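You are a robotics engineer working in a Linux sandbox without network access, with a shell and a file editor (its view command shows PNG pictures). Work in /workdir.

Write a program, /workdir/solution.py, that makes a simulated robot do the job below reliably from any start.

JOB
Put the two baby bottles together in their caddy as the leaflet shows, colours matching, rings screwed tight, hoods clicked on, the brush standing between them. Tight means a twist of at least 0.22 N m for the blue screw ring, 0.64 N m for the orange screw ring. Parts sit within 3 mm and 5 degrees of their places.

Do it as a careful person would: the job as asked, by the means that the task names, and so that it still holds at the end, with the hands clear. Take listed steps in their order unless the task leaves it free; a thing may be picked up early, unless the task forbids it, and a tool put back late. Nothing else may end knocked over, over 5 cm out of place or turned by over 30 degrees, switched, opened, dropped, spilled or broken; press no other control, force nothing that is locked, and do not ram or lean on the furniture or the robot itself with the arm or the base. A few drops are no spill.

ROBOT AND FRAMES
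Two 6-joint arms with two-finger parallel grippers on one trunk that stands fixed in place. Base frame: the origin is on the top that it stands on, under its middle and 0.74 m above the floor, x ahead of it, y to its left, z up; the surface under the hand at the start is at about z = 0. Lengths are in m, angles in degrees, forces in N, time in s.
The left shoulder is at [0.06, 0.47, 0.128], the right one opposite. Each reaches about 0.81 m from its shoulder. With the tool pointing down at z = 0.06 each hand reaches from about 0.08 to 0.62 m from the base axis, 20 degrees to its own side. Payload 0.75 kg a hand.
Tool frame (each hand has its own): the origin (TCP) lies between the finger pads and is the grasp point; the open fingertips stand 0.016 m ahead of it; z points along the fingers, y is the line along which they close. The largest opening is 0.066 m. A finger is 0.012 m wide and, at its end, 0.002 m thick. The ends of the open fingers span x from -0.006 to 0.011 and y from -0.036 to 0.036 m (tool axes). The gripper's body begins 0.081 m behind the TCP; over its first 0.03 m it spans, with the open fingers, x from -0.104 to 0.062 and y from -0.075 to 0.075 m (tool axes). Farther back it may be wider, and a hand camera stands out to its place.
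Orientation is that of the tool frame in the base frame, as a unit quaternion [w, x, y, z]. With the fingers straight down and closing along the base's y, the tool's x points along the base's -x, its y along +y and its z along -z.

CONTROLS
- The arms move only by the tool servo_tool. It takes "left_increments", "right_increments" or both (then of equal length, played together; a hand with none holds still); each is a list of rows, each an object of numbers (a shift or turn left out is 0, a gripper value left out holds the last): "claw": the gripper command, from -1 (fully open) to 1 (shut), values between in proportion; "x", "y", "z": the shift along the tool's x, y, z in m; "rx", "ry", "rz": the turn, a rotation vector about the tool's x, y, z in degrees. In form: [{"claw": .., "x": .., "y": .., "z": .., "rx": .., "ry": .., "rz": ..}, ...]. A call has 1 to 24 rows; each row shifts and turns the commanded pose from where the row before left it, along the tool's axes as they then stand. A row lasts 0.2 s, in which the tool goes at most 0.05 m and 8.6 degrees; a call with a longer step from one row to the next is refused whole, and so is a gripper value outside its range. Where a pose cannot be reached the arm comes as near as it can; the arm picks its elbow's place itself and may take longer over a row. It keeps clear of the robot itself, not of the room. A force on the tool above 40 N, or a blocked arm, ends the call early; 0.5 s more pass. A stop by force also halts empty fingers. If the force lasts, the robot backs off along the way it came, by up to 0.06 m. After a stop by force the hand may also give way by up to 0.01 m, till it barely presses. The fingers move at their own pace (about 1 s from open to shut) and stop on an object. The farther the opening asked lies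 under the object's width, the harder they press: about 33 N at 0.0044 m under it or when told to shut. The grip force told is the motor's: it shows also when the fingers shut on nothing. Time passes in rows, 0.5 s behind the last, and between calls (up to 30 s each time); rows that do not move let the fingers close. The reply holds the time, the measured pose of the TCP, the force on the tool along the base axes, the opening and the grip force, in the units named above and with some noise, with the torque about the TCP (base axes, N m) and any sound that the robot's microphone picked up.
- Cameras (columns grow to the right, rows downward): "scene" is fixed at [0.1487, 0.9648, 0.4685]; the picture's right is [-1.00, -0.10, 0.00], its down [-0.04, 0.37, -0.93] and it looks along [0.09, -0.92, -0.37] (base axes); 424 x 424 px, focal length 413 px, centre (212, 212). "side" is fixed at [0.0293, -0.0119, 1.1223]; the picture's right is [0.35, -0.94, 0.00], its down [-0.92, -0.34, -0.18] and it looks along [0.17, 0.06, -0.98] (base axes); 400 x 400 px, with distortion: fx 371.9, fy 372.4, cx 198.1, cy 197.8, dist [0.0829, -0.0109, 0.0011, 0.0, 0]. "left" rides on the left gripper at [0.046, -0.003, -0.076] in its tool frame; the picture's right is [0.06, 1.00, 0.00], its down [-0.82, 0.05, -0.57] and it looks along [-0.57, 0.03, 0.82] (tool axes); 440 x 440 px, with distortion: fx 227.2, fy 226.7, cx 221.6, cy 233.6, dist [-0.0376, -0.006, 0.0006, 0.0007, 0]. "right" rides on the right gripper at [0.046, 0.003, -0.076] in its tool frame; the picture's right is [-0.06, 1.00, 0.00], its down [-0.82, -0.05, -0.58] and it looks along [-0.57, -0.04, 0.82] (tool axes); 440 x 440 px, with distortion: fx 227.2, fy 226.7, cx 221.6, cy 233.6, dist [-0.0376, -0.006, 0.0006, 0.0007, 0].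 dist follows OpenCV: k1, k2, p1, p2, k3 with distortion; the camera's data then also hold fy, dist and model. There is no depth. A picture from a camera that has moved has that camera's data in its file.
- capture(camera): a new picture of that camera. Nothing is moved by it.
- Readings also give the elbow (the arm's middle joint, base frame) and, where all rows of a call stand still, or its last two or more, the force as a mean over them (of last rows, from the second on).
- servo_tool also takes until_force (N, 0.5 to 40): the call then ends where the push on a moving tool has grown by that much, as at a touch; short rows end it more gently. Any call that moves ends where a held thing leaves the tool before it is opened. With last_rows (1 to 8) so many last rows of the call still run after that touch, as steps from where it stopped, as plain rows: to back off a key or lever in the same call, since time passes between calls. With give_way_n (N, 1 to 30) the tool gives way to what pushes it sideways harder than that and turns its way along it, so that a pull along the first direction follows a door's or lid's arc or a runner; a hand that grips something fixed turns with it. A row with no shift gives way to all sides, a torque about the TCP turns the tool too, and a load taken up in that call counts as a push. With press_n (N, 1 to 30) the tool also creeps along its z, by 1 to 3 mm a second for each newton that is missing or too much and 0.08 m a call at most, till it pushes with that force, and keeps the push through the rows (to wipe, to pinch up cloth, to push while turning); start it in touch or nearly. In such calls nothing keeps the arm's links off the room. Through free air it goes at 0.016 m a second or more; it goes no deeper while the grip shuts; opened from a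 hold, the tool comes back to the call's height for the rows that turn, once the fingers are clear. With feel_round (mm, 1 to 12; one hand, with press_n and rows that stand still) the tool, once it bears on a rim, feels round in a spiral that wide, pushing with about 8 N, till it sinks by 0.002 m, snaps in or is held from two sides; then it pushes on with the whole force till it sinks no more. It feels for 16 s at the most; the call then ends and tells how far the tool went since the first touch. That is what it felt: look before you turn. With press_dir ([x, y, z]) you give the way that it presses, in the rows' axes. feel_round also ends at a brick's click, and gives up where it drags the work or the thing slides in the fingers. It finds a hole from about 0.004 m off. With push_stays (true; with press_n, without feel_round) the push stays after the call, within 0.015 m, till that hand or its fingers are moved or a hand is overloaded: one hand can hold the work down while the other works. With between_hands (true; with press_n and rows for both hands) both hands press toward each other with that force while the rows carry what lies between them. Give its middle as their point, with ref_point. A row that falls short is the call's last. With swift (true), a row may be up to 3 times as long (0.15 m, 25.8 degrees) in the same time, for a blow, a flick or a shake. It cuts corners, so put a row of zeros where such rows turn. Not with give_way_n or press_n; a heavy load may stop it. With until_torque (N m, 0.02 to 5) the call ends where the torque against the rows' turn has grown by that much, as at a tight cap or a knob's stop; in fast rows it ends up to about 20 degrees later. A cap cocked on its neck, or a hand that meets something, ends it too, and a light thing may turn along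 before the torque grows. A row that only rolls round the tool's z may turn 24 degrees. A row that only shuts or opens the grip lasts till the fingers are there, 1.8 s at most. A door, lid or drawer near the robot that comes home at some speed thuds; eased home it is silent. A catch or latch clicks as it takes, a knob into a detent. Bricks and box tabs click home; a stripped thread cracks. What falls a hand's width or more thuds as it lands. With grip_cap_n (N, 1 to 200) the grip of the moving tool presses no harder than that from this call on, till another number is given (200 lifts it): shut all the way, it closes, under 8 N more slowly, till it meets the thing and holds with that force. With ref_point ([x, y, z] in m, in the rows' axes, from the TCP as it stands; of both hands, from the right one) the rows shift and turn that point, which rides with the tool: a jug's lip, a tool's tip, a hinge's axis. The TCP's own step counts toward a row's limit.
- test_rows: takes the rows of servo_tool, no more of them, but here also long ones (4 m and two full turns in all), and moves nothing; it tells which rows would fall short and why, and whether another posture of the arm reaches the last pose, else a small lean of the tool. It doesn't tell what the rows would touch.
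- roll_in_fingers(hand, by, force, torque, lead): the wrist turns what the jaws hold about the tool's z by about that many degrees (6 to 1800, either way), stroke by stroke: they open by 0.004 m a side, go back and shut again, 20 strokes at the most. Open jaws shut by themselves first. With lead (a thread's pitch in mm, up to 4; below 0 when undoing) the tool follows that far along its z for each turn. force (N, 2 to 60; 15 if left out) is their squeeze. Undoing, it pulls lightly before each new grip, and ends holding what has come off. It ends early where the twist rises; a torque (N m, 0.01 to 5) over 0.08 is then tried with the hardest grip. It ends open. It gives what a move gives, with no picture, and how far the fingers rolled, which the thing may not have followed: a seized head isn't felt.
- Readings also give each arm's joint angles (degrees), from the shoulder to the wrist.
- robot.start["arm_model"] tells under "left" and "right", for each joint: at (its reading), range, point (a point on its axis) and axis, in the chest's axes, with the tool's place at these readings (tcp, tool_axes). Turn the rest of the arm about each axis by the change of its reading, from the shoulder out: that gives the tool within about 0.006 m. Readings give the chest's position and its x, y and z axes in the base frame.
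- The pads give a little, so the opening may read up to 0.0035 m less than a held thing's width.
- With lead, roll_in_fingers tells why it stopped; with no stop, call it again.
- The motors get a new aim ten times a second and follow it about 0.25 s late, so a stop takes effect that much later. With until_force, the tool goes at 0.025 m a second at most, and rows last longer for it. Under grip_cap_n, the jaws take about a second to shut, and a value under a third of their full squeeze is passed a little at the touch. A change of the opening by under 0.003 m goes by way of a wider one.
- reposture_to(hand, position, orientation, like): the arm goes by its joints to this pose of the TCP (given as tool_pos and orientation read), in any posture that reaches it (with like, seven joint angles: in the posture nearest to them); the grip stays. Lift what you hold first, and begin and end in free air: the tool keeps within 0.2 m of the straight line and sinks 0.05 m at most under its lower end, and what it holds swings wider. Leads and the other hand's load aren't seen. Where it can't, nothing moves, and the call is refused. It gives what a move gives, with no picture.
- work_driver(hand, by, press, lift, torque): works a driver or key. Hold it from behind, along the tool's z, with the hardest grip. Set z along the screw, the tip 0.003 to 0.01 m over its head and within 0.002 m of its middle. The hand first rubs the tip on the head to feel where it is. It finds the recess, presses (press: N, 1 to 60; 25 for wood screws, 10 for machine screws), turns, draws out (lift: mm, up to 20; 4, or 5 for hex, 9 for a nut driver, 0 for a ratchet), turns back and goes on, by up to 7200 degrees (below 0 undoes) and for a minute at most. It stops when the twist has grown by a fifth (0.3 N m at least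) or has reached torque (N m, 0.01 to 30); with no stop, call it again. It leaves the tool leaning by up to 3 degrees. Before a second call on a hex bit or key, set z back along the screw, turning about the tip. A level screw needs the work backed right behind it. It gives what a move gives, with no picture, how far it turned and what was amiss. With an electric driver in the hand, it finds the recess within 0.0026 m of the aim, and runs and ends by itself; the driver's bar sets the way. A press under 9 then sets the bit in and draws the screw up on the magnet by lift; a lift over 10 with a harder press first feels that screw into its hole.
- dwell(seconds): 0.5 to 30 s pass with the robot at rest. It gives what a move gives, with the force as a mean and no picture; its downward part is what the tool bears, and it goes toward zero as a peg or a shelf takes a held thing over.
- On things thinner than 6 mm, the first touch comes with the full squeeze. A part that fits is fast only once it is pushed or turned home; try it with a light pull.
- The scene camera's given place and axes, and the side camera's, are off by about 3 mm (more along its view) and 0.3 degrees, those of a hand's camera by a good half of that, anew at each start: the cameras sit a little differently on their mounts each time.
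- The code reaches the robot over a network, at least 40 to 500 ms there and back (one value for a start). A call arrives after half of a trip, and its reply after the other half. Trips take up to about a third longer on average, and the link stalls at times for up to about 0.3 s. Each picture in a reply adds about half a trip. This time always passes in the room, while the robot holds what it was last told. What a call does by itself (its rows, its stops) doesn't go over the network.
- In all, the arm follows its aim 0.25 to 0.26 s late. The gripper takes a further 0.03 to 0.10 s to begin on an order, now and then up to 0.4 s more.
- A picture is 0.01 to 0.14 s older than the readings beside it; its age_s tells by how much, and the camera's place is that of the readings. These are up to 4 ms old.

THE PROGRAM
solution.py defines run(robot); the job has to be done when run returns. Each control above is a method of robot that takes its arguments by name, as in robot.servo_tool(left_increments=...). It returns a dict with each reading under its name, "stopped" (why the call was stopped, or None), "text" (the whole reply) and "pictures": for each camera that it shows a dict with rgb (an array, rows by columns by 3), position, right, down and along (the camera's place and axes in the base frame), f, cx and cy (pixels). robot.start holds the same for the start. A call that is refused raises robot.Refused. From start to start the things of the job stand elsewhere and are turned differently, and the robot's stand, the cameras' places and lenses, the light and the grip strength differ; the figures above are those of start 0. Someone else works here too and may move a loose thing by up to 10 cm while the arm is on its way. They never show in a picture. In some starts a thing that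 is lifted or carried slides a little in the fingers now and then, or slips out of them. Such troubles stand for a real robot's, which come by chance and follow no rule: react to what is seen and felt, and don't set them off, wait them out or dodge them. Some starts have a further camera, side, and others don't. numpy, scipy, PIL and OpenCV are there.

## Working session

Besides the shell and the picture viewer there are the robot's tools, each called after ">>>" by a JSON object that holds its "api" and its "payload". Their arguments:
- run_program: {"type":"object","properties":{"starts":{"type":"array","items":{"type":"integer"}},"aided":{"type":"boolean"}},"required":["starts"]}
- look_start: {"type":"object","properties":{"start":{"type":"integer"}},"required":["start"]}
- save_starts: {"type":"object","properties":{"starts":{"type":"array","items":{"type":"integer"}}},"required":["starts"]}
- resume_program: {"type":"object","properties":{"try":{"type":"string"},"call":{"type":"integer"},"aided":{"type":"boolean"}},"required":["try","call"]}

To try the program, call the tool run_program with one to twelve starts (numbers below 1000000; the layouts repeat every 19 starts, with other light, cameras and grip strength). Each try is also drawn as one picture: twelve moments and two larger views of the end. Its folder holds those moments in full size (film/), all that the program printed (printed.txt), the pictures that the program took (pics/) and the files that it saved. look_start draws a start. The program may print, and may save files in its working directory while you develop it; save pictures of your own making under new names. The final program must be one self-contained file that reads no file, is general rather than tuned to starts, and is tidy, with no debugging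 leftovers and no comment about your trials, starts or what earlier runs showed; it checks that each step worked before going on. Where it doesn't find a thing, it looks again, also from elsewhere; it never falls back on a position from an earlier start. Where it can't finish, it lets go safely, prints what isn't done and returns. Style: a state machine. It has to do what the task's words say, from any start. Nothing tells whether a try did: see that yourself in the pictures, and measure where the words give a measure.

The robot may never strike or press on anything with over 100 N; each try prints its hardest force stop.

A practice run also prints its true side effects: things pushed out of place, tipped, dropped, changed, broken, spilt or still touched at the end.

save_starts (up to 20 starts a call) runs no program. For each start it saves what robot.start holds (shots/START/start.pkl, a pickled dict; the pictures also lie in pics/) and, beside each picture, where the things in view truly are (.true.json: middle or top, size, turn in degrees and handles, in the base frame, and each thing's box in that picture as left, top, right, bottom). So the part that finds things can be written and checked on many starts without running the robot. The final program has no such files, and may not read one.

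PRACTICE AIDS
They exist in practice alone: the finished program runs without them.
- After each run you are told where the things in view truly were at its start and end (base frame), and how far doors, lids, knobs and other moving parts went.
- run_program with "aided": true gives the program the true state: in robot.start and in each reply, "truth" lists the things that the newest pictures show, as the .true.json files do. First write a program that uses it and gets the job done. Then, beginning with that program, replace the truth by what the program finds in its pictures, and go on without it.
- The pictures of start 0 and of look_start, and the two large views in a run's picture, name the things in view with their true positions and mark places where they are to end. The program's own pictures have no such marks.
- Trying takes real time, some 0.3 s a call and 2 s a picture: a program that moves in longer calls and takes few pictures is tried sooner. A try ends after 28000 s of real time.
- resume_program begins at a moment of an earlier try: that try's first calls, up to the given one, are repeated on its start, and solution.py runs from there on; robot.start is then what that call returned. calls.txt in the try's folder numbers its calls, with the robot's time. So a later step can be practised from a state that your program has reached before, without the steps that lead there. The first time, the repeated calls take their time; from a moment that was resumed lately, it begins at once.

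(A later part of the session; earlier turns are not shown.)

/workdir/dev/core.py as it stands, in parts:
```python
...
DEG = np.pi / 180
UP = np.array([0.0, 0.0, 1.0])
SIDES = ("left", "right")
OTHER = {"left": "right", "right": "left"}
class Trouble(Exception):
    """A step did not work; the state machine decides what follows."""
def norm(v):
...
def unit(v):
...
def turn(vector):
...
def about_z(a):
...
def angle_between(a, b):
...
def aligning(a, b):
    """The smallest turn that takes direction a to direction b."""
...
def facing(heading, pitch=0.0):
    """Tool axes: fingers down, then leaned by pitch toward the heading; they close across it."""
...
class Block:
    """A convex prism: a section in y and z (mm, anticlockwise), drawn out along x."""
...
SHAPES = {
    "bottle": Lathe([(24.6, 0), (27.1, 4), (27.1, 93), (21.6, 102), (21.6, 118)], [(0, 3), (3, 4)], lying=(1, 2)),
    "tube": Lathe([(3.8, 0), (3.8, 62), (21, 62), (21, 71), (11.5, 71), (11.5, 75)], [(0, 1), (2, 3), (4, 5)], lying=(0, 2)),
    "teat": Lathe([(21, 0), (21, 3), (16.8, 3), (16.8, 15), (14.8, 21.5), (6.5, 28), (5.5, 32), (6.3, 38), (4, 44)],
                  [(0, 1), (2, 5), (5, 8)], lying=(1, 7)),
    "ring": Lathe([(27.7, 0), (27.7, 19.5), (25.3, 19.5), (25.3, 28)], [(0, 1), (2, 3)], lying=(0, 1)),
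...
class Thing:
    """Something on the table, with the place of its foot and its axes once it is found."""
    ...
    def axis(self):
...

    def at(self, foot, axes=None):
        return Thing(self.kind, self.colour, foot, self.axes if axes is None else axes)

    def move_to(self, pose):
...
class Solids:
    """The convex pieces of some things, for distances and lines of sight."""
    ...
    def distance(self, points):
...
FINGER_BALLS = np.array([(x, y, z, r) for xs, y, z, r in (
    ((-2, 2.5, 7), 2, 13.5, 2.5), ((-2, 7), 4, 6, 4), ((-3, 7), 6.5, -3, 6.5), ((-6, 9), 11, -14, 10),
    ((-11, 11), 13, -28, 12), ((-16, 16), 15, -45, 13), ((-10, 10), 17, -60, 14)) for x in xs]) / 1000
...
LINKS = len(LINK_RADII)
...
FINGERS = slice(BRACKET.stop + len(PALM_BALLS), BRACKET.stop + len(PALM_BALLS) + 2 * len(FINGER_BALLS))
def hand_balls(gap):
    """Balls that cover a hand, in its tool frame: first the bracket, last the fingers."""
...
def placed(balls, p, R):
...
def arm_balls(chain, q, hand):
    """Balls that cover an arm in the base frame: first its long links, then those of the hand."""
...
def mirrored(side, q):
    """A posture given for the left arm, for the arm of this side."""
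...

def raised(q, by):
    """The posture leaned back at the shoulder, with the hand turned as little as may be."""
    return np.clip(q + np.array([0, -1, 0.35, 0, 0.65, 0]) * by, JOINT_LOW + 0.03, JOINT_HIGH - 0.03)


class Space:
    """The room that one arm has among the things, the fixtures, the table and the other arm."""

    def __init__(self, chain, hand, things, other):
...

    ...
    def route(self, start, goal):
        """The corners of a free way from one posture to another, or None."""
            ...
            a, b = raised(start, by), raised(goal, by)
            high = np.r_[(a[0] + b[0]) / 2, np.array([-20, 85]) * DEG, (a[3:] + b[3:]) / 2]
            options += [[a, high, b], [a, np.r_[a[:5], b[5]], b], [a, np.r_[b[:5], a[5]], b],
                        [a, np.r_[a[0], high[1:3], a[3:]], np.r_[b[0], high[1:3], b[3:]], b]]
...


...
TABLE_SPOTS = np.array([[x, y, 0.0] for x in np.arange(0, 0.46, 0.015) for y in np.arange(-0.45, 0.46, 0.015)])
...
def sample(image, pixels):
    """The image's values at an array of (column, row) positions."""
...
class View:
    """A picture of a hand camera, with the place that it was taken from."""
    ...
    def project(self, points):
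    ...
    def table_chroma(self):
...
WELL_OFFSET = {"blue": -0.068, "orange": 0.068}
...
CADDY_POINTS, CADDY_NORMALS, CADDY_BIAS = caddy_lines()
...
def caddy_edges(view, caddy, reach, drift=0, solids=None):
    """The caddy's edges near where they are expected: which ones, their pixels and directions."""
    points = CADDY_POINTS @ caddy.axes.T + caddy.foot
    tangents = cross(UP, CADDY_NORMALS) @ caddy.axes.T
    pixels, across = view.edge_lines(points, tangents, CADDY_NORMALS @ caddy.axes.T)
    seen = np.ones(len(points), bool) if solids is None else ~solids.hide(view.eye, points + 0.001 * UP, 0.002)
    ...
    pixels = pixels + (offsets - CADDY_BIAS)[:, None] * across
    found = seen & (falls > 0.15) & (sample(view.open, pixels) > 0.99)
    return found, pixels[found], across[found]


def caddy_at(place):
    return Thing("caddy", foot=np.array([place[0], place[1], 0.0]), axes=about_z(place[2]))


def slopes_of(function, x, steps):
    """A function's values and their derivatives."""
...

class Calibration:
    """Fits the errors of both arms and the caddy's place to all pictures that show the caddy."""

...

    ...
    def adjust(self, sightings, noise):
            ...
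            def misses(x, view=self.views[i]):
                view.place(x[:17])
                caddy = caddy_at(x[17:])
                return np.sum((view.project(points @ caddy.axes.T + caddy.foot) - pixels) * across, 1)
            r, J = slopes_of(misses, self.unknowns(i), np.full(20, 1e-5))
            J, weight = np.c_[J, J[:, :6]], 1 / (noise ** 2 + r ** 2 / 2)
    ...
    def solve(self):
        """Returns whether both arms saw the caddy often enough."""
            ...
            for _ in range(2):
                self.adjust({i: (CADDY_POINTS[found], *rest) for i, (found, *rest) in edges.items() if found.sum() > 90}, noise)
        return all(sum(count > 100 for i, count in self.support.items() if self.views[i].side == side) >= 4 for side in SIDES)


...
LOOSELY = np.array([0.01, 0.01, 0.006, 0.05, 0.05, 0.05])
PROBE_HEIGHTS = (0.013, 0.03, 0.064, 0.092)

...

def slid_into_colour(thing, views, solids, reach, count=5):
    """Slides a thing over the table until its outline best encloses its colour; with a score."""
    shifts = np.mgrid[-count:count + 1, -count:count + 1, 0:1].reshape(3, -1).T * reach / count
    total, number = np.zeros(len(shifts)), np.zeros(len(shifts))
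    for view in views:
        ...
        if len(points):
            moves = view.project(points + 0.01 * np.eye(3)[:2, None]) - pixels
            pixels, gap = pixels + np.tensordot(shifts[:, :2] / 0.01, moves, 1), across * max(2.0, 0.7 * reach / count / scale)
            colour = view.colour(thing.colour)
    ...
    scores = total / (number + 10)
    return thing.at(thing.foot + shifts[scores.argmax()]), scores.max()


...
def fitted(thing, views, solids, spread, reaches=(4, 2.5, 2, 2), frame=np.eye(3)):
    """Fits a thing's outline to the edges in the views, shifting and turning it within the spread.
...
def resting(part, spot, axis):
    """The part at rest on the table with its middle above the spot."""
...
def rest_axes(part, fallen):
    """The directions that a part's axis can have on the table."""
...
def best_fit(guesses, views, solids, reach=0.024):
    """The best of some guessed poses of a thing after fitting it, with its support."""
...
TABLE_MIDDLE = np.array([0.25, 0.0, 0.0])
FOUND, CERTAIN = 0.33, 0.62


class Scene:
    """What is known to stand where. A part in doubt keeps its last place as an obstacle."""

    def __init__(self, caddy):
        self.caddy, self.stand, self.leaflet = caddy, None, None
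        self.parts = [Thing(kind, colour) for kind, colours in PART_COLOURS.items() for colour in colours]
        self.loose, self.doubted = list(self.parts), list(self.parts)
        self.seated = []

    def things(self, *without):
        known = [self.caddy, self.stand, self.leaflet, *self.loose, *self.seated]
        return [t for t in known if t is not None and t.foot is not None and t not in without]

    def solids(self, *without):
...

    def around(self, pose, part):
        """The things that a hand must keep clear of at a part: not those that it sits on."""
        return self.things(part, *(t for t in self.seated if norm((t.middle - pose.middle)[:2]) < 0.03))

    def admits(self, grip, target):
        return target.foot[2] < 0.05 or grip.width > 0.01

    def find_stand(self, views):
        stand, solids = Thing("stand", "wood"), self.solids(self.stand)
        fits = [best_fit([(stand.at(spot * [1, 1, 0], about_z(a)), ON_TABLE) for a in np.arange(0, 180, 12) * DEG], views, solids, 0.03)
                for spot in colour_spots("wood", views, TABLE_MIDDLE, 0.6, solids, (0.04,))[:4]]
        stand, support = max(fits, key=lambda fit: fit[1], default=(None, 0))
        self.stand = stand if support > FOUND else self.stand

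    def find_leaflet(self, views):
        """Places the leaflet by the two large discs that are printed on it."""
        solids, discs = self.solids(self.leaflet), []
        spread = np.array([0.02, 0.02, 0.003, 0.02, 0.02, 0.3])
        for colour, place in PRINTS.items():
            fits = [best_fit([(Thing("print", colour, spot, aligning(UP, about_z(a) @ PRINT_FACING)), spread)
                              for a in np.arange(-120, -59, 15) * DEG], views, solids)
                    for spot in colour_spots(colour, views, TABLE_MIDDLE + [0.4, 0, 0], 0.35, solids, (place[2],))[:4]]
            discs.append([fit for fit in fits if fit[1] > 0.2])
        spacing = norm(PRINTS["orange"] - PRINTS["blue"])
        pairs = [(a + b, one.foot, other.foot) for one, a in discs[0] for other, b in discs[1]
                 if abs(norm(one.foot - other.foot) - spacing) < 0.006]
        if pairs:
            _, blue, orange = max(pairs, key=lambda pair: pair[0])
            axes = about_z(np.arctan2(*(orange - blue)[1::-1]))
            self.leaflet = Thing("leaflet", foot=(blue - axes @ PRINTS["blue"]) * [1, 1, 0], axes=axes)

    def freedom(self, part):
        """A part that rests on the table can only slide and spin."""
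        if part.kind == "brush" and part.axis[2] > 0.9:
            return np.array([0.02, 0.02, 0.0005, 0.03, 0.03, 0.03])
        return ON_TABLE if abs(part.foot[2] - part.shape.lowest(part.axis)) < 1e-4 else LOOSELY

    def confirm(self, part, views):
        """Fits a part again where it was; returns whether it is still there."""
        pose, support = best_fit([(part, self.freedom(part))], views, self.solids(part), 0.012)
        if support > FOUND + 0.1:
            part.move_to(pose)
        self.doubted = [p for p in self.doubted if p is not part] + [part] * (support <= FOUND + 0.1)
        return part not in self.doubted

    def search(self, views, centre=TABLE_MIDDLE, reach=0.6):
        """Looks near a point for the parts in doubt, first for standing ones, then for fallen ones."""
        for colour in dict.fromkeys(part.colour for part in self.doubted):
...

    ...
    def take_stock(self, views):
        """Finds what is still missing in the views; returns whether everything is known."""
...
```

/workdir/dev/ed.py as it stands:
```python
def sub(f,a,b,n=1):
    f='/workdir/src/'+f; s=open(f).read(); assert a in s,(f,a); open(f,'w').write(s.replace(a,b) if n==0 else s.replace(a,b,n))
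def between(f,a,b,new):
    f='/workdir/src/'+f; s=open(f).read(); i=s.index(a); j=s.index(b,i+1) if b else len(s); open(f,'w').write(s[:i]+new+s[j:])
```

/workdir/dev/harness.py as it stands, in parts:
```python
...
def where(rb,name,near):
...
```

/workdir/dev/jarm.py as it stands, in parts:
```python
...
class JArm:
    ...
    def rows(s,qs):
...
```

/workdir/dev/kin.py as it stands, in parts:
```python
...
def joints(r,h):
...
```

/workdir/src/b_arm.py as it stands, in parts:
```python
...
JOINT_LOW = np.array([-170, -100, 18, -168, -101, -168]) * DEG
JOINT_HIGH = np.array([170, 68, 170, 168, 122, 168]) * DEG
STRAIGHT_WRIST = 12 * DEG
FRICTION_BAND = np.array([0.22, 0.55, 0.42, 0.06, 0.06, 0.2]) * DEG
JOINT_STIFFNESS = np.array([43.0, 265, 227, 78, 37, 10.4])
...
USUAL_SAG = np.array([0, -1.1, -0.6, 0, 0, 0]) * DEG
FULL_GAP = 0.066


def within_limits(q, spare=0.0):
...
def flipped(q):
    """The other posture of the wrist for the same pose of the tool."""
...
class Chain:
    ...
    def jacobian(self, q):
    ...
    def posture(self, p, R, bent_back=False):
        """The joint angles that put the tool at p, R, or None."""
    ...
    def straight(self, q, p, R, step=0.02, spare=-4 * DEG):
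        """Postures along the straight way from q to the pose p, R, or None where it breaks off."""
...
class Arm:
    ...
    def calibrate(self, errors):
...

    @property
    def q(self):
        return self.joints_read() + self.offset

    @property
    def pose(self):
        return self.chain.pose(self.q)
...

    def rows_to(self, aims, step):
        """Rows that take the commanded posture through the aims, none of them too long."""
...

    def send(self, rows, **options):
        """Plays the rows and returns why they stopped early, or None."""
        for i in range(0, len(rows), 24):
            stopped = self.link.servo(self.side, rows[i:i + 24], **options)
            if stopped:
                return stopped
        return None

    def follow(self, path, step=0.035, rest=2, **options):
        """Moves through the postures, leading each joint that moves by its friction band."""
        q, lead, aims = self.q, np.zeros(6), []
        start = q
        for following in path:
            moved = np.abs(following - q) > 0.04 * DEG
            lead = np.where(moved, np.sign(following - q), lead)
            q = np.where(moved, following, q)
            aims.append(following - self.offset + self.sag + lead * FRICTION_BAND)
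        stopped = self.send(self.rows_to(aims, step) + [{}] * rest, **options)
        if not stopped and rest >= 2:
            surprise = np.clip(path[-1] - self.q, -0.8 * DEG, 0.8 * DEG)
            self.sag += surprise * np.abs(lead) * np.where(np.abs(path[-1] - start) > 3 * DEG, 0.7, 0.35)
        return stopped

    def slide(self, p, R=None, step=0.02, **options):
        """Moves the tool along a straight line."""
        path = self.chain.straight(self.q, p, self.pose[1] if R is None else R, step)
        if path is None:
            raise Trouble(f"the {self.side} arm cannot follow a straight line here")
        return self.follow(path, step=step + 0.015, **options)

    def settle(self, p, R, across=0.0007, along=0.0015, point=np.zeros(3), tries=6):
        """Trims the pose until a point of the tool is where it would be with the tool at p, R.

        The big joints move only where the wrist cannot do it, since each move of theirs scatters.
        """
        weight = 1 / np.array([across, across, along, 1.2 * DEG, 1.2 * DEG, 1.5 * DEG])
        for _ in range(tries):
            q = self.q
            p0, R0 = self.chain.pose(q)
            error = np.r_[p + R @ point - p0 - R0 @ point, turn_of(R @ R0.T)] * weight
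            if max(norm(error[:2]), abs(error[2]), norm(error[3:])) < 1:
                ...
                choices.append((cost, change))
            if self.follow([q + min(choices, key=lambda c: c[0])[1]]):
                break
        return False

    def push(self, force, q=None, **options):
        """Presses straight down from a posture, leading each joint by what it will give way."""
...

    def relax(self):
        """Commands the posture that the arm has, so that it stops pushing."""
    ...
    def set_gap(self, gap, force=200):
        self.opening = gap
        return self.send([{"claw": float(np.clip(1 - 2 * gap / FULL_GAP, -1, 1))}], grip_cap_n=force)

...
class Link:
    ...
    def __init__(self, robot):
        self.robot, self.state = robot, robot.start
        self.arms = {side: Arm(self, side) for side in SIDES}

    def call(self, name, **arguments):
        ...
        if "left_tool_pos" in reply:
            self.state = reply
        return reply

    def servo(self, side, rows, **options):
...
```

```bash
cd /workdir/dev; export OMP_NUM_THREADS=1 OPENBLAS_NUM_THREADS=1; python - <<'E'
from ed import *
between('b_arm.py','    def send(self','    def slide(','''    def send(self, rows, **options):
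        """Plays the rows; returns whether a touch or a twist that was asked for ended them."""
        for i in range(0, len(rows), 24):
            stopped = self.link.servo(self.side, rows[i:i + 24], **options)
            if stopped and any(mishap in stopped for mishap in MISHAPS):
                raise Trouble(stopped.split(";")[0])
            if stopped:
                return True
        return False

    def follow(self, path, step=0.035, rest=2, load=np.zeros(6), **options):
        """Moves through the postures while the tool exerts a load (force and torque, base axes).

        Each joint is led by its friction band and by what it will give way under the load.
        """
        q, lead, aims = self.q, np.zeros(6), []
        start = q
        for following in path:
            moved = np.abs(following - q) > 0.04 * DEG
            lead, q = np.where(moved, np.sign(following - q), lead), np.where(moved, following, q)
            torque = load @ self.chain.jacobian(following)
            friction = np.where(lead != 0, lead, np.clip(torque, -1, 1)) * FRICTION_BAND
            aims.append(following - self.offset + self.sag + friction + torque / JOINT_STIFFNESS)
        stopped = self.send(self.rows_to(aims, step) + [{}] * rest, **options)
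        if rest >= 2 and not stopped and not load.any():
            surprise = np.clip(path[-1] - self.q, -0.8 * DEG, 0.8 * DEG)
            self.sag += surprise * np.abs(lead) * np.where(np.abs(path[-1] - start) > 3 * DEG, 0.7, 0.35)
        return stopped

    def travel(self, corners):
        """Moves briskly through postures; where the wrist turns over, the robot leads it by its joints."""
        path, q = [], self.q
        for corner in corners:
            if q[4] * corner[4] < 0:
                shares = np.clip((abs(q[4]) + np.array([-1, 1]) * STRAIGHT_WRIST) / abs(corner[4] - q[4]), 0, 1)
                before, after = q + np.outer(shares, corner - q)
                self.follow(path + [before], step=0.045, rest=1)
                self.reposture(after)
                path, q = [], after
            path += [q + 0.93 * (corner - q)] * (corner is corners[-1]) + [corner]
            q = corner
        self.follow(path, step=0.045)

''')
sub('b_arm.py','''            if self.follow([q + min(choices, key=lambda c: c[0])[1]]):
                break
''','''            self.follow([q + min(choices, key=lambda c: c[0])[1]])
''')
between('b_arm.py','    def push(self','    def relax','')
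sub('b_arm.py','''        return self.send([{"claw"''','''        self.send([{"claw"''')
sub('b_arm.py','FULL_GAP = 0.066\n','FULL_GAP = 0.066\nMISHAPS = ("left the tool", "passed its limit", "blocked")\n')
sub('b_arm.py','''        self.robot, self.state = robot, robot.start
''','''        self.robot, self.state, self.sounds = robot, robot.start, []
''')
sub('b_arm.py','''            self.state = reply
''','''            self.state = reply
        self.sounds += [line for line in reply["text"].splitlines() if line.startswith("heard")]
''')
sub('b_arm.py','''    def rows_to(self''','''    @property
    def twist(self):
        """The torque on the tool about the vertical."""
        return self.reading("ft_torque")[2]

    def rows_to(self''')
between('d_space.py','def raised','class Space','''def raised(q, by):
    """The posture leaned back at the shoulder, with the hand turned as little as may be."""
    higher = np.clip(q + np.array([0, -1, 0.35, 0, 0.65, 0]) * by, JOINT_LOW + 0.03, JOINT_HIGH - 0.03)
    higher[4] = max(higher[4], STRAIGHT_WRIST) if q[4] > 0 else min(higher[4], -STRAIGHT_WRIST)
    return higher


''')
sub('d_space.py','''            high = np.r_[(a[0] + b[0]) / 2, np.array([-20, 85]) * DEG, (a[3:] + b[3:]) / 2]
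''','''            high = raised(np.r_[(a[0] + b[0]) / 2, np.array([-20, 85]) * DEG, (a[3:] + b[3:]) / 2], 0)
''')
# caddy edges also tell how many should be seen
between('f_calib.py','''    found = seen & (falls''','def caddy_at','''    seen &= sample(view.open, pixels) > 0.99
    found = seen & (falls > 0.15)
    return found, pixels[found], across[found], seen.sum()


''')
sub('f_calib.py','''which ones, their pixels and directions."""''','''which ones, their pixels and directions.

    The last value tells how many of them should be in sight.
    """''')
sub('f_calib.py','''{i: (CADDY_POINTS[found], *rest) for i, (found, *rest) in edges.items() if found.sum() > 90}''','''{i: (CADDY_POINTS[found], *rest) for i, (found, *rest, _) in edges.items() if found.sum() > 90}''')
sub('f_calib.py','''class Calibration:''','''def caddy_misses(view, place, points, pixels, across):
    caddy = caddy_at(place)
    return np.sum((view.project(points @ caddy.axes.T + caddy.foot) - pixels) * across, 1)


def tracked_caddy(caddy, views, solids):
    """Fits the caddy near where it was. Returns it, the edge points that fit and those in sight."""
    start = place = np.r_[caddy.foot[:2], np.arctan2(caddy.axes[1, 0], caddy.axes[0, 0])]
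    stiffness = np.array([0.004, 0.004, 1.5 * DEG]) ** -2
    for reach, drift, noise in ((2, 4, 1.0), (2, 0, 0.6), (1.5, 0, 0.4)):
        H, g, fitting, in_sight = np.diag(stiffness), stiffness * (place - start), 0, 0
        for view in views:
            found, pixels, across, seen = caddy_edges(view, caddy_at(place), reach, drift, solids)
            r, J = slopes_of(lambda x: caddy_misses(view, x, CADDY_POINTS[found], pixels, across), place, np.full(3, 1e-5))
            weight = 0.2 / (noise ** 2 + r ** 2)
            H, g = H + J.T * weight @ J, g + J.T * weight @ r
            fitting, in_sight = fitting + np.sum(np.abs(r) < 0.8), in_sight + seen
        place = place - np.linalg.solve(H, g)
    return caddy_at(place), fitting, in_sight


class Calibration:''')
sub('f_calib.py','''                caddy = caddy_at(x[17:])
                return np.sum((view.project(points @ caddy.axes.T + caddy.foot) - pixels) * across, 1)
''','''                return caddy_misses(view, x[17:], points, pixels, across)
''')
# sliding in any plane
sub('g_find.py','''def slid_into_colour(thing, views, solids, reach, count=5):
    """Slides a thing over the table until its outline best encloses its colour; with a score."""
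    shifts = np.mgrid[-count:count + 1, -count:count + 1, 0:1].reshape(3, -1).T * reach / count
''','''def slid_into_colour(thing, views, solids, reach, count=5, plane=np.eye(3)[:2]):
    """Slides a thing in a plane until its outline best encloses its colour; with a score."""
    shifts = np.mgrid[-count:count + 1, -count:count + 1].reshape(2, -1).T * reach / count
''')
sub('g_find.py','0.01 * np.eye(3)[:2, None]','0.004 * plane[:, None]')
sub('g_find.py','shifts[:, :2] / 0.01','shifts / 0.004')
sub('g_find.py','shifts[scores.argmax()])','shifts[scores.argmax()] @ plane)')
open('/workdir/src/g_find.py','a').write('''

def held_fit(part, view, solids):
    """Fits a part between the fingers, where it may have slid or swung; with its support."""
    p, R = view.tool
    best = fitted(part, [view], solids, IN_HAND, (6, 4, 2.5, 2), R)
    if best[1] < SURELY_HELD:
        swings = [turn(R[:, 1] * angle) for angle in np.arange(-40, 41, 10) * DEG]
        rough = [slid_into_colour(part.at(p + swing @ (part.foot - p), swing @ part.axes), [view], solids, 0.014, 7, R.T[::2]) for swing in swings]
        for pose, _ in sorted(rough, key=lambda r: -r[1])[:3]:
            pose, support = fitted(pose, [view], solids, 2 * IN_HAND, (8, 6, 4, 2.5, 2), R)
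            best = (pose, support) if support > best[1] + 0.1 else best
    return best
''')
sub('g_find.py','PROBE_HEIGHTS =','IN_HAND = np.array([0.002, 0.0005, 0.002, 0.005, 0.04, 0.005])\nSURELY_HELD = 0.5\nPROBE_HEIGHTS =')
sub('h_scene.py','''        self.seated = []
''','''        self.seated = {}
''')
sub('h_scene.py','*self.loose, *self.seated]','*self.parts]')
between('h_scene.py','    def around(','    def find_stand','''    def around(self, pose, part):
        """The things that a hand must keep clear of at a part: not those that it sits on."""
        return self.things(part, *(t for t in self.seated.values() if norm((t.middle - pose.middle)[:2]) < 0.03))

    def seat(self, slot, part):
        """The pose of a part in its slot: over the well's middle, or over the part that goes before it."""
        kind, well = slot
        centre = self.caddy.foot + self.caddy.axes[:, 0] * WELL_OFFSET.get(well, 0)
        for under in SLOTS[:SLOTS.index(slot)]:
            if under[1] == well:
                centre = self.seated[under].centre_at(NECK_HEIGHT)
        return part.at(np.r_[centre[:2], SEAT_HEIGHT[kind]], np.eye(3))

    def part_for(self, slot):
        """A loose part for a slot; of two that are alike, the one that lies more toward that well."""
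        kind, well = slot
        fitting = [part for part in self.loose if part.kind == kind and (part.colour == well or part.colour not in WELL_OFFSET)]
        toward = self.caddy.axes[:, 0] * WELL_OFFSET.get(well, 0)
        return max(fitting, key=lambda part: np.inf if part in self.doubted else part.middle @ toward)

    def doubt(self, part):
        self.seated = {slot: other for slot, other in self.seated.items() if other is not part}
        self.doubted = [other for other in self.doubted if other is not part] + [part]

    def track_caddy(self, views):
        """Fits the caddy again, with what it holds; returns False if it is not where it should be seen."""
        caddy, fitting, in_sight = tracked_caddy(self.caddy, views, self.solids(self.caddy))
        if fitting > max(60, 0.4 * in_sight):
            swing = caddy.axes @ self.caddy.axes.T
            for part in self.seated.values():
                part.move_to(part.at(caddy.foot + swing @ (part.foot - self.caddy.foot), swing @ part.axes))
            self.caddy.move_to(caddy)
        return in_sight < 60 or fitting > 0.3 * in_sight

''')
sub('h_scene.py','''        self.loose, self.doubted = list(self.parts), list(self.parts)
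        self.seated = {}
''','''        self.doubted, self.seated = list(self.parts), {}

    @property
    def loose(self):
        return [part for part in self.parts if part not in self.seated.values()]
''')
sub('h_scene.py','FOUND, CERTAIN = 0.33, 0.62\n','''FOUND, CERTAIN = 0.33, 0.62
SLOTS = [(kind, well) for kind in ("bottle", "tube", "teat", "ring", "hood") for well in WELL_OFFSET] + [("brush", None)]
SEAT_HEIGHT = {"bottle": 0.008, "tube": 0.064, "teat": 0.135, "ring": 0.120, "hood": 0.136, "brush": 0.008}
NECK_HEIGHT = 0.13
''')
between('h_scene.py','    def confirm(','    def search(','''    def confirm(self, part, views):
        """Fits a part again where it was; returns whether it is still there."""
        pose, support = best_fit([(part, self.freedom(part))], views, self.solids(part), 0.012)
        if support > FOUND:
            part.move_to(pose)
        else:
            self.doubt(part)
        return support > FOUND

''')
sub('c_shapes.py','''    def at(self, foot''','''    def centre_at(self, height):
        return self.foot + self.axis * (height - self.foot[2]) / self.axis[2]

    def at(self, foot''')
E
cat > /workdir/src/i_grip.py <<'E'


# --------------------------------------------------------------------------------------- grips

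PAD = np.array([0.002, 0.0, 0.010])
SPIN_STEP = 15 * DEG
TILTS = np.array([0, 10, -10, 20, -20, 30, 45, 60, 75, 90, 105, 120, 150, 180]) * DEG
UPRIGHT_TILTS = np.array([0, 10, 20, 30, 40, 50]) * DEG
PARK = np.array([0, -25, 95, 0, 100, 0]) * DEG
HOVER = 0.075
# Where a part is gripped: its width there, and how near its foot the fingers may come.
GRIP_SITE = {"bottle": (0.0432, 0.103), "tube": (0.042, 0.0635), "teat": (0.0336, 0.0055), "ring": (0.0554, 0.004),
             "hood": (0.056, 0.008), "brush": (0.0152, 0.098)}
TURNING_SITE = {"bottle": (0.0542, 0.03), "tube": (0.0076, 0.035)}
HOLDING_SITE = (0.0542, 0.057)

Station = collections.namedtuple("Station", "cost side grip way path")


class Grip:
    """How a hand holds a part: the part's pose in the tool frame, and its width between the fingers."""

    def __init__(self, part, width, lowest, tilt, pad=PAD):
        axes = facing(0, tilt).T
        height = lowest + max(0.016 - pad[2], 0) * max(np.cos(tilt), 0) + 0.008 * abs(np.sin(tilt))
        self.held, self.width, self.tilt = part.at(pad - height * axes[:, 2], axes), width, tilt
        self.opening = min(width + 0.022, FULL_GAP) if width else 0.0

    def suits_hand(self):
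        balls = hand_balls(self.width)
        gaps = Solids([self.held]).distance(balls[:, :3]) - balls[:, 3]
        return gaps[:-2 * len(FINGER_BALLS)].min() > 0.004 and gaps.min() > -0.003

    def tool_near(self, pose, R):
        """The tool's pose, with axes as near to R as may be, when the part has this pose."""
        R = aligning(R @ self.held.axis, pose.axis) @ R
        p = pose.foot - R @ self.held.foot
        fingers = placed(hand_balls(self.opening)[-2 * len(FINGER_BALLS):], p, R)
        return p + UP * np.clip(0.003 - np.min(fingers[:, 2] - fingers[:, 3]), 0, 0.004), R

    def tools_around(self, pose):
        """The tool's poses all around the part, clockwise."""
        return [self.tool_near(pose, pose.axes @ about_z(-spin) @ self.held.axes.T) for spin in np.arange(0, 2 * np.pi, SPIN_STEP)]

    def part_at(self, p, R):
        return self.held.at(p + R @ self.held.foot, R @ self.held.axes)

    def take(self, pose, p, R):
        """Notes where the part lies in the hand; the fingers keep it midway between them."""
        foot, axes = R.T @ (pose.foot - p), R.T @ pose.axes
        self.held = pose.at(foot * [1, 0, 1], aligning(axes[:, 2], unit(axes[:, 2] * [1, 0, 1])) @ axes)


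def strain(path):
    """A cost for postures near the end of a joint's range, of the arm's reach or of the wrist's bend."""
    if not all(within_limits(q, 2 * DEG) for q in path) or np.abs(path - path[0]).max() > 50 * DEG:
        return np.inf
    spare = np.minimum(path - JOINT_LOW, JOINT_HIGH - path)
    spare[:, 4] = np.minimum(spare[:, 4], np.abs(path[:, 4]) - STRAIGHT_WRIST)
    return np.square(np.maximum(1 - spare / (np.array([20, 15, 30, 25, 15, 25]) * DEG), 0)).sum(1).max() + 0.2 * (path[0, 4] < 0)


def from_above(p, R):
    return [p, p + 0.4 * HOVER * UP, p + HOVER * UP]


def from_behind(p, R):
    back = p - 0.055 * R[:, 2]
    return [p, back, back + HOVER * UP]


def in_the_air(p, R):
    return [p]


def cheapest(stations):
    return min(filter(None, stations), key=lambda station: station.cost, default=None)


def longest_run(stations):
    """The longest row of neighbouring stations that an arm can pass through in one go."""
    runs = [[]]
    for station in stations * 2:
        if not station or (runs[-1] and np.abs(station.path[0] - runs[-1][-1].path[0]).max() > 40 * DEG):
            runs.append([])
        runs[-1] += [station] if station else []
    return max(runs, key=len)


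class Planner:
    """Chooses arms, grips and postures."""

    def __init__(self, arms, scene):
        self.arms, self.scene = arms, scene

    def stations(self, side, grip, pose, things, way=from_above, other=None):
        """The ways in which an arm can get at a part in this pose; None stands for each that fails."""
        chain, hand = self.arms[side].chain, hand_balls(grip.opening)
        other = mirrored(OTHER[side], PARK) if other is None else other
        space = Space(chain, hand, things, arm_balls(self.arms[OTHER[side]].chain, other, hand_balls(FULL_GAP)))
        margins = np.full(LINKS + len(hand), 0.03)
        margins[FINGERS] = 0.014

        def station(p, R):
            path = [chain.posture(point, R) for point in way(p, R)]
            if any(q is None for q in path):
                return None
            path = min(np.array(path), np.array([flipped(q) for q in path]), key=strain)
            if strain(path) == np.inf:
                return None
            balls = arm_balls(chain, path[0], hand)
            room = space.gaps(path, -1.0).min(0) / margins
            if room.min() < 0.14 or np.min((balls[:, 2] - balls[:, 3]) / margins) < 0.14:
                return None
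            return Station(np.sum(np.maximum(1 - room, 0) ** 3) + strain(path) + abs(grip.tilt) / (80 * DEG), side, grip, way, path)
        return [station(p, R) for p, R in grip.tools_around(pose)]

    def reachable(self, side, grip, pose, part, start=None, way=from_above):
        """The stations at a part, each with the cost of getting there added."""
        start = self.arms[side].q if start is None else start
        things = self.scene.things() if way is in_the_air else self.scene.around(pose, part)
        found = filter(None, self.stations(side, grip, pose, things, way))
        return [station._replace(cost=station.cost + 0.4 * travel(start, station.path[-1])) for station in found]

    def transfer(self, part, source, target, sites):
        """The best station to pick a part up at, with a grip that can also put it down; or None."""
        best, least = None, np.inf
        for tilt, site, side in itertools.product(TILTS, sites, SIDES):
            grip = Grip(part, *site, tilt)
            if abs(tilt) / (40 * DEG) < least and grip.suits_hand():
                pick = cheapest(self.reachable(side, grip, source, part))
                place = pick and cheapest(self.reachable(side, grip, target, part, pick.path[-1]))
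                if place and pick.cost + place.cost < least:
                    best, least = pick, pick.cost + place.cost
        return best

    def rests(self, part):
        """Poses for a part on free spots of the table, the handiest first."""
        spots = TABLE_SPOTS[(TABLE_SPOTS[:, 0] > 0.1) & (np.abs(TABLE_SPOTS[:, 1]) < 0.38)]
        room = np.minimum(self.scene.solids(part).distance(spots + 0.015 * UP), 0.1)
        chosen = []
        for i in np.argsort(0.15 * norm(spots - TABLE_MIDDLE) - room):
            if room[i] > part.shape.height / 2 + 0.015 and len(chosen) < 5 and all(norm(spots[i] - spot) > 0.1 for spot in chosen):
                chosen.append(spots[i])
        standing = [resting(part, spot, UP) for spot in chosen if part.kind not in ("tube", "brush")]
        return standing + [resting(part, spot, axis) for spot in chosen for axis in rest_axes(part, True)[1::2]]

    def fetching(self, part, target):
        """Where to pick a part up and where to take it: to its target, or else to a place for a better grip."""
        site = [GRIP_SITE[part.kind]]
        pick = self.transfer(part, part, target, site)
        if pick:
            return pick, target
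        sites = site + [TURNING_SITE[part.kind]] if part.kind in TURNING_SITE else site
        for rest in self.rests(part):
            pick = self.transfer(part, part, rest, sites)
            if pick and self.transfer(part, rest, target, site):
                return pick, rest
        raise Trouble(f"no arm can bring the {part} to its place")

    def upright_stations(self, part, site, pad=PAD, way=from_above, sides=SIDES):
        """All stations at a standing part, for the least tilts that have any."""
        found = []
        for tilt in UPRIGHT_TILTS:
            if not found or tilt / (80 * DEG) < cheapest(found).cost:
                grip = Grip(part, *site, tilt, pad)
                found += [station for side in sides for station in self.reachable(side, grip, part, part, way=way)]
        if not found:
            raise Trouble(f"no arm can get at the {part}")
        return found

    def viewpoints(self, part, side):
        """Postures from which an arm sees a part from near by, and from two directions if it can."""
        top = part.middle + UP * min(part.shape.height * abs(part.axis[2]) / 2, 0.04)
        found = self.upright_stations(part.at(top, np.eye(3)), (FULL_GAP, 0.0), np.array([0, 0, 0.075]), in_the_air, [side])
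        first = cheapest(found).path[0]
        ahead = self.arms[side].chain.pose(first)[1][:, 0]
        others = [s for s in found if angle_between(self.arms[side].chain.pose(s.path[0])[1][:, 0], ahead) > 70 * DEG]
        return [first] + [cheapest(others).path[0]] if others else [first]

    def stroke(self, ring, side, wanted, other=None):
        """The best row of stations along which an arm can turn a ring, with its cost."""
        best = np.inf, []
        for tilt in UPRIGHT_TILTS:
            grip = Grip(ring, *GRIP_SITE["ring"], tilt, PAD * [0, 0, 1])
            run = longest_run(self.stations(side, grip, ring, self.scene.around(ring, ring), other=other))
            count = min(len(run), int(wanted / SPIN_STEP) + 1)
            for part in (run[i:i + count] for i in range(len(run) - count + 1) if count > 1):
                cost = np.mean([station.cost for station in part]) + wanted / SPIN_STEP / (count - 1) / 2
                best = min(best, (cost, part), key=lambda option: option[0])
        return best

    def running_down(self, ring):
        _, stroke = min((self.stroke(ring, side, 300 * DEG) for side in SIDES), key=lambda option: option[0])
        if not stroke:
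            raise Trouble(f"no arm can turn the {ring}")
        return stroke

    def tightening(self, bottle, ring):
        """A station for one arm to hold the bottle from the side, and a stroke for the other."""
        grip, options = Grip(bottle, *HOLDING_SITE, 90 * DEG, np.array([0, 0, 0.004])), []
        for side in SIDES:
            for hold in sorted(self.reachable(side, grip, bottle, bottle, way=from_behind), key=lambda s: s.cost)[:3]:
                cost, stroke = self.stroke(ring, OTHER[side], 45 * DEG, hold.path[0])
                options += [(hold.cost + cost, hold, stroke)] * bool(stroke)
        if not options:
            raise Trouble(f"the arms cannot hold the {bottle} and turn its ring")
        return min(options, key=lambda option: option[0])[1:]
E
cat > /workdir/src/j_crew.py <<'E'


# ------------------------------------------------------------------------------- moves and looks

SURVEY = np.array([[3, -35, 132, -48, 71, 62], [-5, -14, 110, -40, 107, 127], [-10, 0, 86, -2, 103, 80],
                   [-63, 32, 29, 11, 114, 92], [-92, -52, 121, 24, 116, 19], [-95, 4, 84, 25, 94, 7],
                   [-80, 20, 50, -1, 102, -130], [-67, -40, 108, -6, 92, -89]]) * DEG
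SURVEY_CHANGES = np.array([[0, 0, 0, 0, 0, 0], [8, -3, 0, 0, -8, 25], [-6, -3, 0, 8, 3, -25]]) * DEG
# Until the things are found, the arms keep out of all the room that they might take up.
SHAPES["unseen"] = Block(560, [(-600, 0), (600, 0), (600, 165), (-600, 165)])
UNSEEN = [Thing("unseen", foot=TABLE_MIDDLE),
          *(Thing("leaflet", foot=np.array([0.47, y, 0.0]), axes=about_z(-90 * DEG)) for y in (-0.2, 0.2))]


class Crew:
    """The two arms at work in the scene: travelling, looking, closing in on a part and backing off."""

    def __init__(self, robot):
        self.link = Link(robot)
        self.arms, self.scene = self.link.arms, Scene()
        self.grey = {side: np.zeros(2) for side in SIDES}
        self.engaged = {}

    def look(self, arm):
        picture = self.link.call("capture", camera=arm.side)["pictures"][arm.side]
        view = View(picture, arm.side, arm.joints_read(), arm.gap, arm.errors)
        view.grey = self.grey[arm.side]
        return view

    def go(self, arm, goal, carried=None, grip=None, unseen=()):
        """Takes an arm, and what it carries, along a free way to a posture."""
        other, hand = self.arms[OTHER[arm.side]], hand_balls(arm.gap)
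        if other.side not in self.engaged and not self.is_parked(other) and not np.array_equal(goal, mirrored(arm.side, PARK)):
            self.park(other, unseen)
        if carried:
            hand = np.vstack([hand, placed(carried.shape.balls, grip.held.foot, grip.held.axes)])
        things = self.scene.things(carried) + list(unseen)
        way = Space(arm.chain, hand, things, arm_balls(other.chain, other.q, hand_balls(other.gap))).route(arm.q, goal)
        if way is None:
            raise Trouble(f"the {arm.side} arm finds no free way")
        arm.travel(way)

    def is_parked(self, arm):
        return np.abs(arm.q - mirrored(arm.side, PARK)).max() < 5 * DEG

    def park(self, arm, unseen=()):
        if not self.is_parked(arm):
            self.go(arm, mirrored(arm.side, PARK), unseen=unseen)

    def tour(self, arm, round_number):
        """Pictures of the whole table from above; each round looks from slightly different places."""
        arm.set_gap(FULL_GAP)
        views = []
        for q in SURVEY + SURVEY_CHANGES[round_number % len(SURVEY_CHANGES)]:
            self.go(arm, mirrored(arm.side, q), unseen=UNSEEN if self.scene.leaflet is None else ())
            views.append(self.look(arm))
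        self.grey[arm.side][:] = np.median(np.vstack([view.table_chroma() for view in views]), 0)
        return views

    def views_from(self, arm, postures):
        arm.set_gap(FULL_GAP)
        views = []
        for q in postures:
            self.go(arm, q)
            views.append(self.look(arm))
        return views

    def arrive(self, station):
        """Brings an arm to the outer end of a station's way."""
        arm = self.arms[station.side]
        arm.set_gap(station.grip.opening)
        self.go(arm, station.path[-1])
        return arm

    def close_in(self, station, pose):
        """Moves the open hand along the station's way until its fingers are around the part."""
        arm = self.arms[station.side]
        self.engaged[arm.side] = station
        p, R = station.grip.tool_near(pose, arm.chain.pose(station.path[0])[1])
        near = station.way(p, R)[1]
        arm.slide(near, R)
        arm.settle(near, R, across=0.001, along=0.002, tries=4)
        if arm.slide(p, R, step=0.01, until_force=GUARD):
            raise Trouble(f"the {arm.side} hand touched something beside the {pose}")
        arm.settle(p, R, along=0.001, point=PAD, tries=4)

    def back_off(self, arm):
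        """Lets go and leaves along the way that the hand came."""
        station = self.engaged.pop(arm.side, None)
        if station:
            arm.relax()
            arm.set_gap(station.grip.opening)
            p, R = arm.pose
            for point in station.way(p, R)[1:]:
                arm.reach_for(point, R)
E
cat > /workdir/src/k_job.py <<'E'


# ------------------------------------------------------------------------------ the state machine

GUARD = 12
MOST_TROUBLES = 25
# From how far above its seat a part has to be guided exactly.
ENTRY = {"bottle": 0.027, "tube": 0.009, "teat": 0.009, "ring": 0.023, "hood": 0.012, "brush": 0.027}
TWIST_NEEDED = {"blue": 0.22, "orange": 0.64}
TWIST_MARGIN = 0.13
TIGHT_RING_HEIGHT = 0.116


def pressing(force, twist=0.0):
    """The load of a tool that presses down and twists clockwise."""
    return np.array([0, 0, -force, 0, 0, -twist], float)


class Job:
    """Each state is a method that does one thing, checks it and returns the next state."""

    def __init__(self, robot):
        self.crew = Crew(robot)
        self.arms, self.scene = self.crew.arms, self.crew.scene
        self.planner = Planner(self.arms, self.scene)
        self.fastened, self.troubles, self.rounds = set(), 0, 0
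        self.slot = self.part = self.target = self.station = self.carried = None
        self.to_seat, self.centrings = False, 0

    @property
    def arm(self):
        return self.arms[self.station.side]

    def run(self):
        state = self.begin
        while state:
            try:
                state = state()
            except Trouble as trouble:
                print(f"{state.__name__}: {trouble}")
                self.troubles += 1
                if state == self.give_up:
                    break
                state = self.recover if self.troubles < MOST_TROUBLES else self.give_up
        left = [" ".join(filter(None, slot[::-1])) for slot in self.open_slots()]
        print("Not done: " + ", ".join(left) if left else "The job is done.")

    def open_slots(self):
        return [slot for slot in SLOTS if slot not in self.scene.seated or (slot[0] in ("ring", "hood") and slot not in self.fastened)]

    # Finding the things.

    def begin(self):
        for arm in self.arms.values():
            arm.reposture(arm.q)
        return self.survey

    def survey(self):
        """Looks the table over with both arms, calibrates them on the caddy and finds everything."""
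        self.rounds += 1
        views = [view for arm in self.arms.values() for view in self.crew.tour(arm, self.rounds - 1)]
        calibration = Calibration(views)
        if not calibration.solve():
            raise Trouble("the caddy was not seen well enough")
        for side, arm in self.arms.items():
            arm.calibrate(calibration.errors[side])
        self.scene.caddy = calibration.caddy
        if not self.scene.take_stock(views):
            raise Trouble("not everything was found")
        return self.choose

    def search(self):
        """Looks for the parts in doubt, first with the arm that worked last."""
        self.rounds += 1
        views = []
        for side in (self.station.side, OTHER[self.station.side]) if self.station else SIDES:
            views += self.crew.tour(self.arms[side], self.rounds - 1)
            self.scene.track_caddy(views)
            if self.scene.take_stock(views):
                return self.choose
        raise Trouble("not found: " + ", ".join(map(str, self.scene.doubted)))

    def choose(self):
        """Takes up the first step of the leaflet that is not done."""
        if self.scene.caddy is None:
            return self.survey
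        if self.scene.doubted or self.scene.stand is None or self.scene.leaflet is None:
            return self.search
        if not self.open_slots():
            return self.finish
        self.slot = self.open_slots()[0]
        if self.slot in self.scene.seated:
            self.part = self.scene.seated[self.slot]
            return self.run_down if self.part.kind == "ring" else self.click
        self.part = self.scene.part_for(self.slot)
        seat = self.scene.seat(self.slot, self.part)
        self.station, self.target = self.planner.fetching(self.part, seat)
        self.to_seat, self.centrings = self.target is seat, 0
        return self.approach

    # Moving a part.

    def approach(self):
        arm, expected = self.crew.arrive(self.station), self.part.middle
        p, R = arm.pose
        if R[2, 2] > -0.8:
            arm.slide(p - 0.55 * HOVER * UP)
        if not self.scene.confirm(self.part, [self.crew.look(arm)]):
            raise Trouble(f"the {self.part} is not where it was")
        return self.grasp if norm(self.part.middle - expected) < 0.006 else self.choose

    def grasp(self):
        arm, part, grip = self.arm, self.part, self.station.grip
        self.crew.close_in(self.station, part)
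        expected = part.middle
        if not self.scene.confirm(part, [self.crew.look(arm)]) or norm(part.middle - expected) > 0.004:
            raise Trouble(f"the {part} is not between the fingers")
        arm.settle(*grip.tool_near(part, arm.pose[1]), across=0.0012, along=0.0012, point=PAD, tries=2)
        arm.set_gap(0)
        if abs(arm.gap - grip.width + 0.001) > 0.004:
            self.scene.doubt(part)
            raise Trouble(f"the fingers did not close on the {part}")
        grip.take(part, *arm.pose)
        self.carried = part
        self.crew.link.sounds.clear()
        return self.carry

    def carry(self):
        """Lifts the part and takes it over its target, or over a free spot if this grip cannot get there."""
        arm, part, grip = self.arm, self.part, self.station.grip
        if self.crew.engaged.pop(arm.side, None):
            p, R = arm.pose
            arm.reach_for(p + HOVER * UP, R)
        for target in itertools.chain([self.target], self.planner.rests(part)):
            station = cheapest(self.planner.reachable(arm.side, grip, target, part))
            if station:
                self.station, self.target, self.to_seat = station, target, self.to_seat and target is self.target
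                self.crew.go(arm, station.path[-1], part, grip)
                return self.put_down
        raise Trouble(f"there is no place to put the {part}")

    def tool_at_target(self):
        """Looks at the part in the hand and at the caddy; returns where the tool has to go."""
        arm, part, grip = self.arm, self.part, self.station.grip
        view = self.crew.look(arm)
        pose, support = held_fit(grip.part_at(*view.tool), view, self.scene.solids(part))
        if arm.gap < 0.003:
            raise Trouble(f"the {part} is no longer in the hand")
        if support > FOUND:
            grip.take(pose, *view.tool)
        part.move_to(grip.part_at(*view.tool))
        if self.to_seat:
            if not self.scene.track_caddy([view]):
                raise Trouble("the caddy is not where it was")
            self.target = self.scene.seat(self.slot, part)
        p, R = grip.tool_near(self.target, arm.chain.pose(self.station.path[0])[1])
        return p + 0.001 * UP, R

    def put_down(self):
        arm, part, grip = self.arm, self.part, self.station.grip
        entry = (ENTRY[part.kind] if self.to_seat else 0.01) * UP
        p, R = self.tool_at_target()
        self.crew.engaged[arm.side] = self.station
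        arm.settle(p + HOVER * UP, R, across=0.003, along=0.006, point=grip.held.foot, tries=2)
        arm.slide(p + entry, R)
        arm.settle(p + entry, R, across=0.001, along=0.002, point=grip.held.foot, tries=3)
        p, R = self.tool_at_target()
        arm.settle(p + entry, R, across=0.0005, along=0.002, point=grip.held.foot)
        if not arm.slide(p, R, step=0.005, until_force=GUARD):
            arm.settle(p, R, along=0.001, point=grip.held.foot, tries=2)
        part.move_to(grip.part_at(*arm.pose))
        if part.foot[2] > self.target.foot[2] + 0.005:
            raise Trouble(f"the {part} does not go down to its place")
        self.carried = None
        part.move_to(self.target)
        self.crew.back_off(arm)
        return self.check_seat if self.to_seat else self.check_rest

    def check_rest(self):
        if not self.scene.confirm(self.part, self.crew.views_from(self.arm, self.planner.viewpoints(self.part, self.station.side))):
            raise Trouble(f"the {self.part} did not stay where it was put")
        return self.choose

    def check_seat(self):
        part = self.part
        views = self.crew.views_from(self.arm, self.planner.viewpoints(part, self.station.side))
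        self.scene.track_caddy(views)
        seat = self.scene.seat(self.slot, part)
        pose, support = best_fit([(seat, LOOSELY)], views, self.scene.solids(part), 0.008)
        if support < FOUND:
            self.scene.doubt(part)
            raise Trouble(f"the {part} is not in its place")
        part.move_to(pose)
        self.scene.seated[self.slot] = part
        return self.choose

    # Fastening.

    def run_down(self):
        """One hand turns the ring down, pressing so that the well keeps the bottle from turning along."""
        ring = self.part.at(np.r_[self.part.centre_at(NECK_HEIGHT)[:2], TIGHT_RING_HEIGHT], np.eye(3))
        stroke = self.planner.running_down(ring)
        self.station, path = stroke[0], [station.path[0] for station in stroke]
        arm = self.crew.arrive(self.station)
        self.crew.close_in(self.station, ring)
        for _ in range(int(800 * DEG / SPIN_STEP / len(path)) + 1):
            arm.set_gap(0)
            arm.follow([arm.q], load=pressing(15), rest=1)
            resisted = arm.follow(path[1:], load=pressing(15), until_torque=0.15) or arm.twist > 0.2
            arm.relax()
            arm.set_gap(FULL_GAP)
            if resisted:
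                break
            arm.follow(path[::-1])
            arm.settle(*arm.chain.pose(path[0]), tries=3)
        self.crew.back_off(arm)
        return self.tighten

    def tighten(self):
        """One hand holds the bottle and feels the twist while the other turns the ring."""
        bottle, wanted = self.scene.seated["bottle", self.slot[1]], TWIST_NEEDED[self.slot[1]] + TWIST_MARGIN
        ring = self.part.at(np.r_[self.part.centre_at(NECK_HEIGHT)[:2], TIGHT_RING_HEIGHT], np.eye(3))
        bottle = bottle.at(np.r_[ring.foot[:2], SEAT_HEIGHT["bottle"]], np.eye(3))
        hold, stroke = self.planner.tightening(bottle, ring)
        holder = self.crew.arrive(hold)
        self.crew.close_in(hold, bottle)
        holder.set_gap(0)
        turner = self.crew.arrive(stroke[0])
        self.crew.close_in(stroke[0], ring)
        turner.set_gap(0)
        twist = self.twist_ring(holder, turner, ring, SPIN_STEP * (len(stroke) - 1), wanted)
        for arm in (turner, holder):
            self.crew.back_off(arm)
        if twist < wanted - TWIST_MARGIN / 2:
            raise Trouble(f"the {ring} took a twist of only {twist:.2f} N m")
        self.fastened.add(self.slot)
        self.part.move_to(ring)
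        self.crew.park(turner)
        return self.choose

    def twist_ring(self, holder, turner, ring, sweep, wanted):
        """Turns in small steps until the holding hand feels the twist; returns the most that it felt."""
        (p, R), held, unloaded = turner.pose, holder.q, holder.twist
        angle, twist, most = 0.0, 0.0, 0.0
        while angle < sweep and most < wanted:
            angle += (2 if twist > 0.12 else 4) * DEG
            swing = about_z(-angle)
            q = turner.chain.posture(ring.foot + swing @ (p - ring.foot), swing @ R, turner.q[4] < 0)
            if not within_limits(q, -3 * DEG):
                break
            holder.follow([held], load=pressing(0, -twist), rest=0)
            turner.follow([q], load=pressing(4, twist))
            twist = max(unloaded - holder.twist, 0.0)
            most = max(most, twist)
        for share in (0.5, 0.0):
            holder.follow([held], load=pressing(0, -share * twist), rest=0)
            turner.follow([turner.q], load=pressing(0, share * twist), rest=1)
        return most

    def click(self):
        """Presses the hood down with the shut fingers until it is heard to snap on."""
        hood, sounds = self.part, self.crew.link.sounds
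        if not any("snap" in sound for sound in sounds):
            hood = hood.at(np.r_[hood.centre_at(hood.foot[2] + hood.shape.height)[:2], SEAT_HEIGHT["hood"]], np.eye(3))
            self.station = cheapest(self.planner.upright_stations(hood, (0.0, hood.shape.height + 0.003)))
            arm = self.crew.arrive(self.station)
            self.crew.close_in(self.station, hood)
            p, R = arm.pose
            touching = arm.chain.posture(p - 0.004 * UP, R, arm.q[4] < 0)
            for force in (4, 10, 18, 26):
                arm.follow([touching], step=0.006, load=pressing(force))
                if any("snap" in sound for sound in sounds):
                    break
            self.crew.back_off(arm)
        if not any("snap" in sound for sound in sounds):
            raise Trouble(f"the {hood} did not click")
        self.fastened.add(self.slot)
        return self.choose

    # Ending.

    def finish(self):
        for arm in self.arms.values():
            self.crew.park(arm)

    def recover(self):
        """Goes on with a part that is still in the hand; otherwise frees the hands and starts the step anew."""
        if self.carried and self.arm.gap > 0.003:
            return self.carry
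        if self.carried:
            self.scene.doubt(self.carried)
            self.carried.foot, self.carried = None, None
        for side in reversed(list(self.crew.engaged)):
            self.crew.back_off(self.arms[side])
        return self.choose

    def give_up(self):
        for side in reversed(list(self.crew.engaged)):
            self.crew.back_off(self.arms[side])
        return self.finish


def run(robot):
    Job(robot).run()
E
python - <<'E'
from ed import *
sub('h_scene.py','''    def __init__(self, caddy):
        self.caddy, self.stand, self.leaflet = caddy, None, None
''','''    def __init__(self):
        self.caddy, self.stand, self.leaflet = None, None, None
''')
sub('b_arm.py','''    def settle(self''','''    def reach_for(self, p, R):
        """Moves the tool toward a pose along a straight line, as far as the arm can."""
        start = self.pose[0]
        for share in (1, 0.8, 0.6, 0.4, 0.2):
            path = self.chain.straight(self.q, start + share * (p - start), R)
            if path:
                self.follow(path)
                break

    def settle(self''')
E
sh build.sh; python -c "import core"; python -m pyflakes core.py 2>&1 | head
```

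```text
python3.13: No module named pyflakes
```

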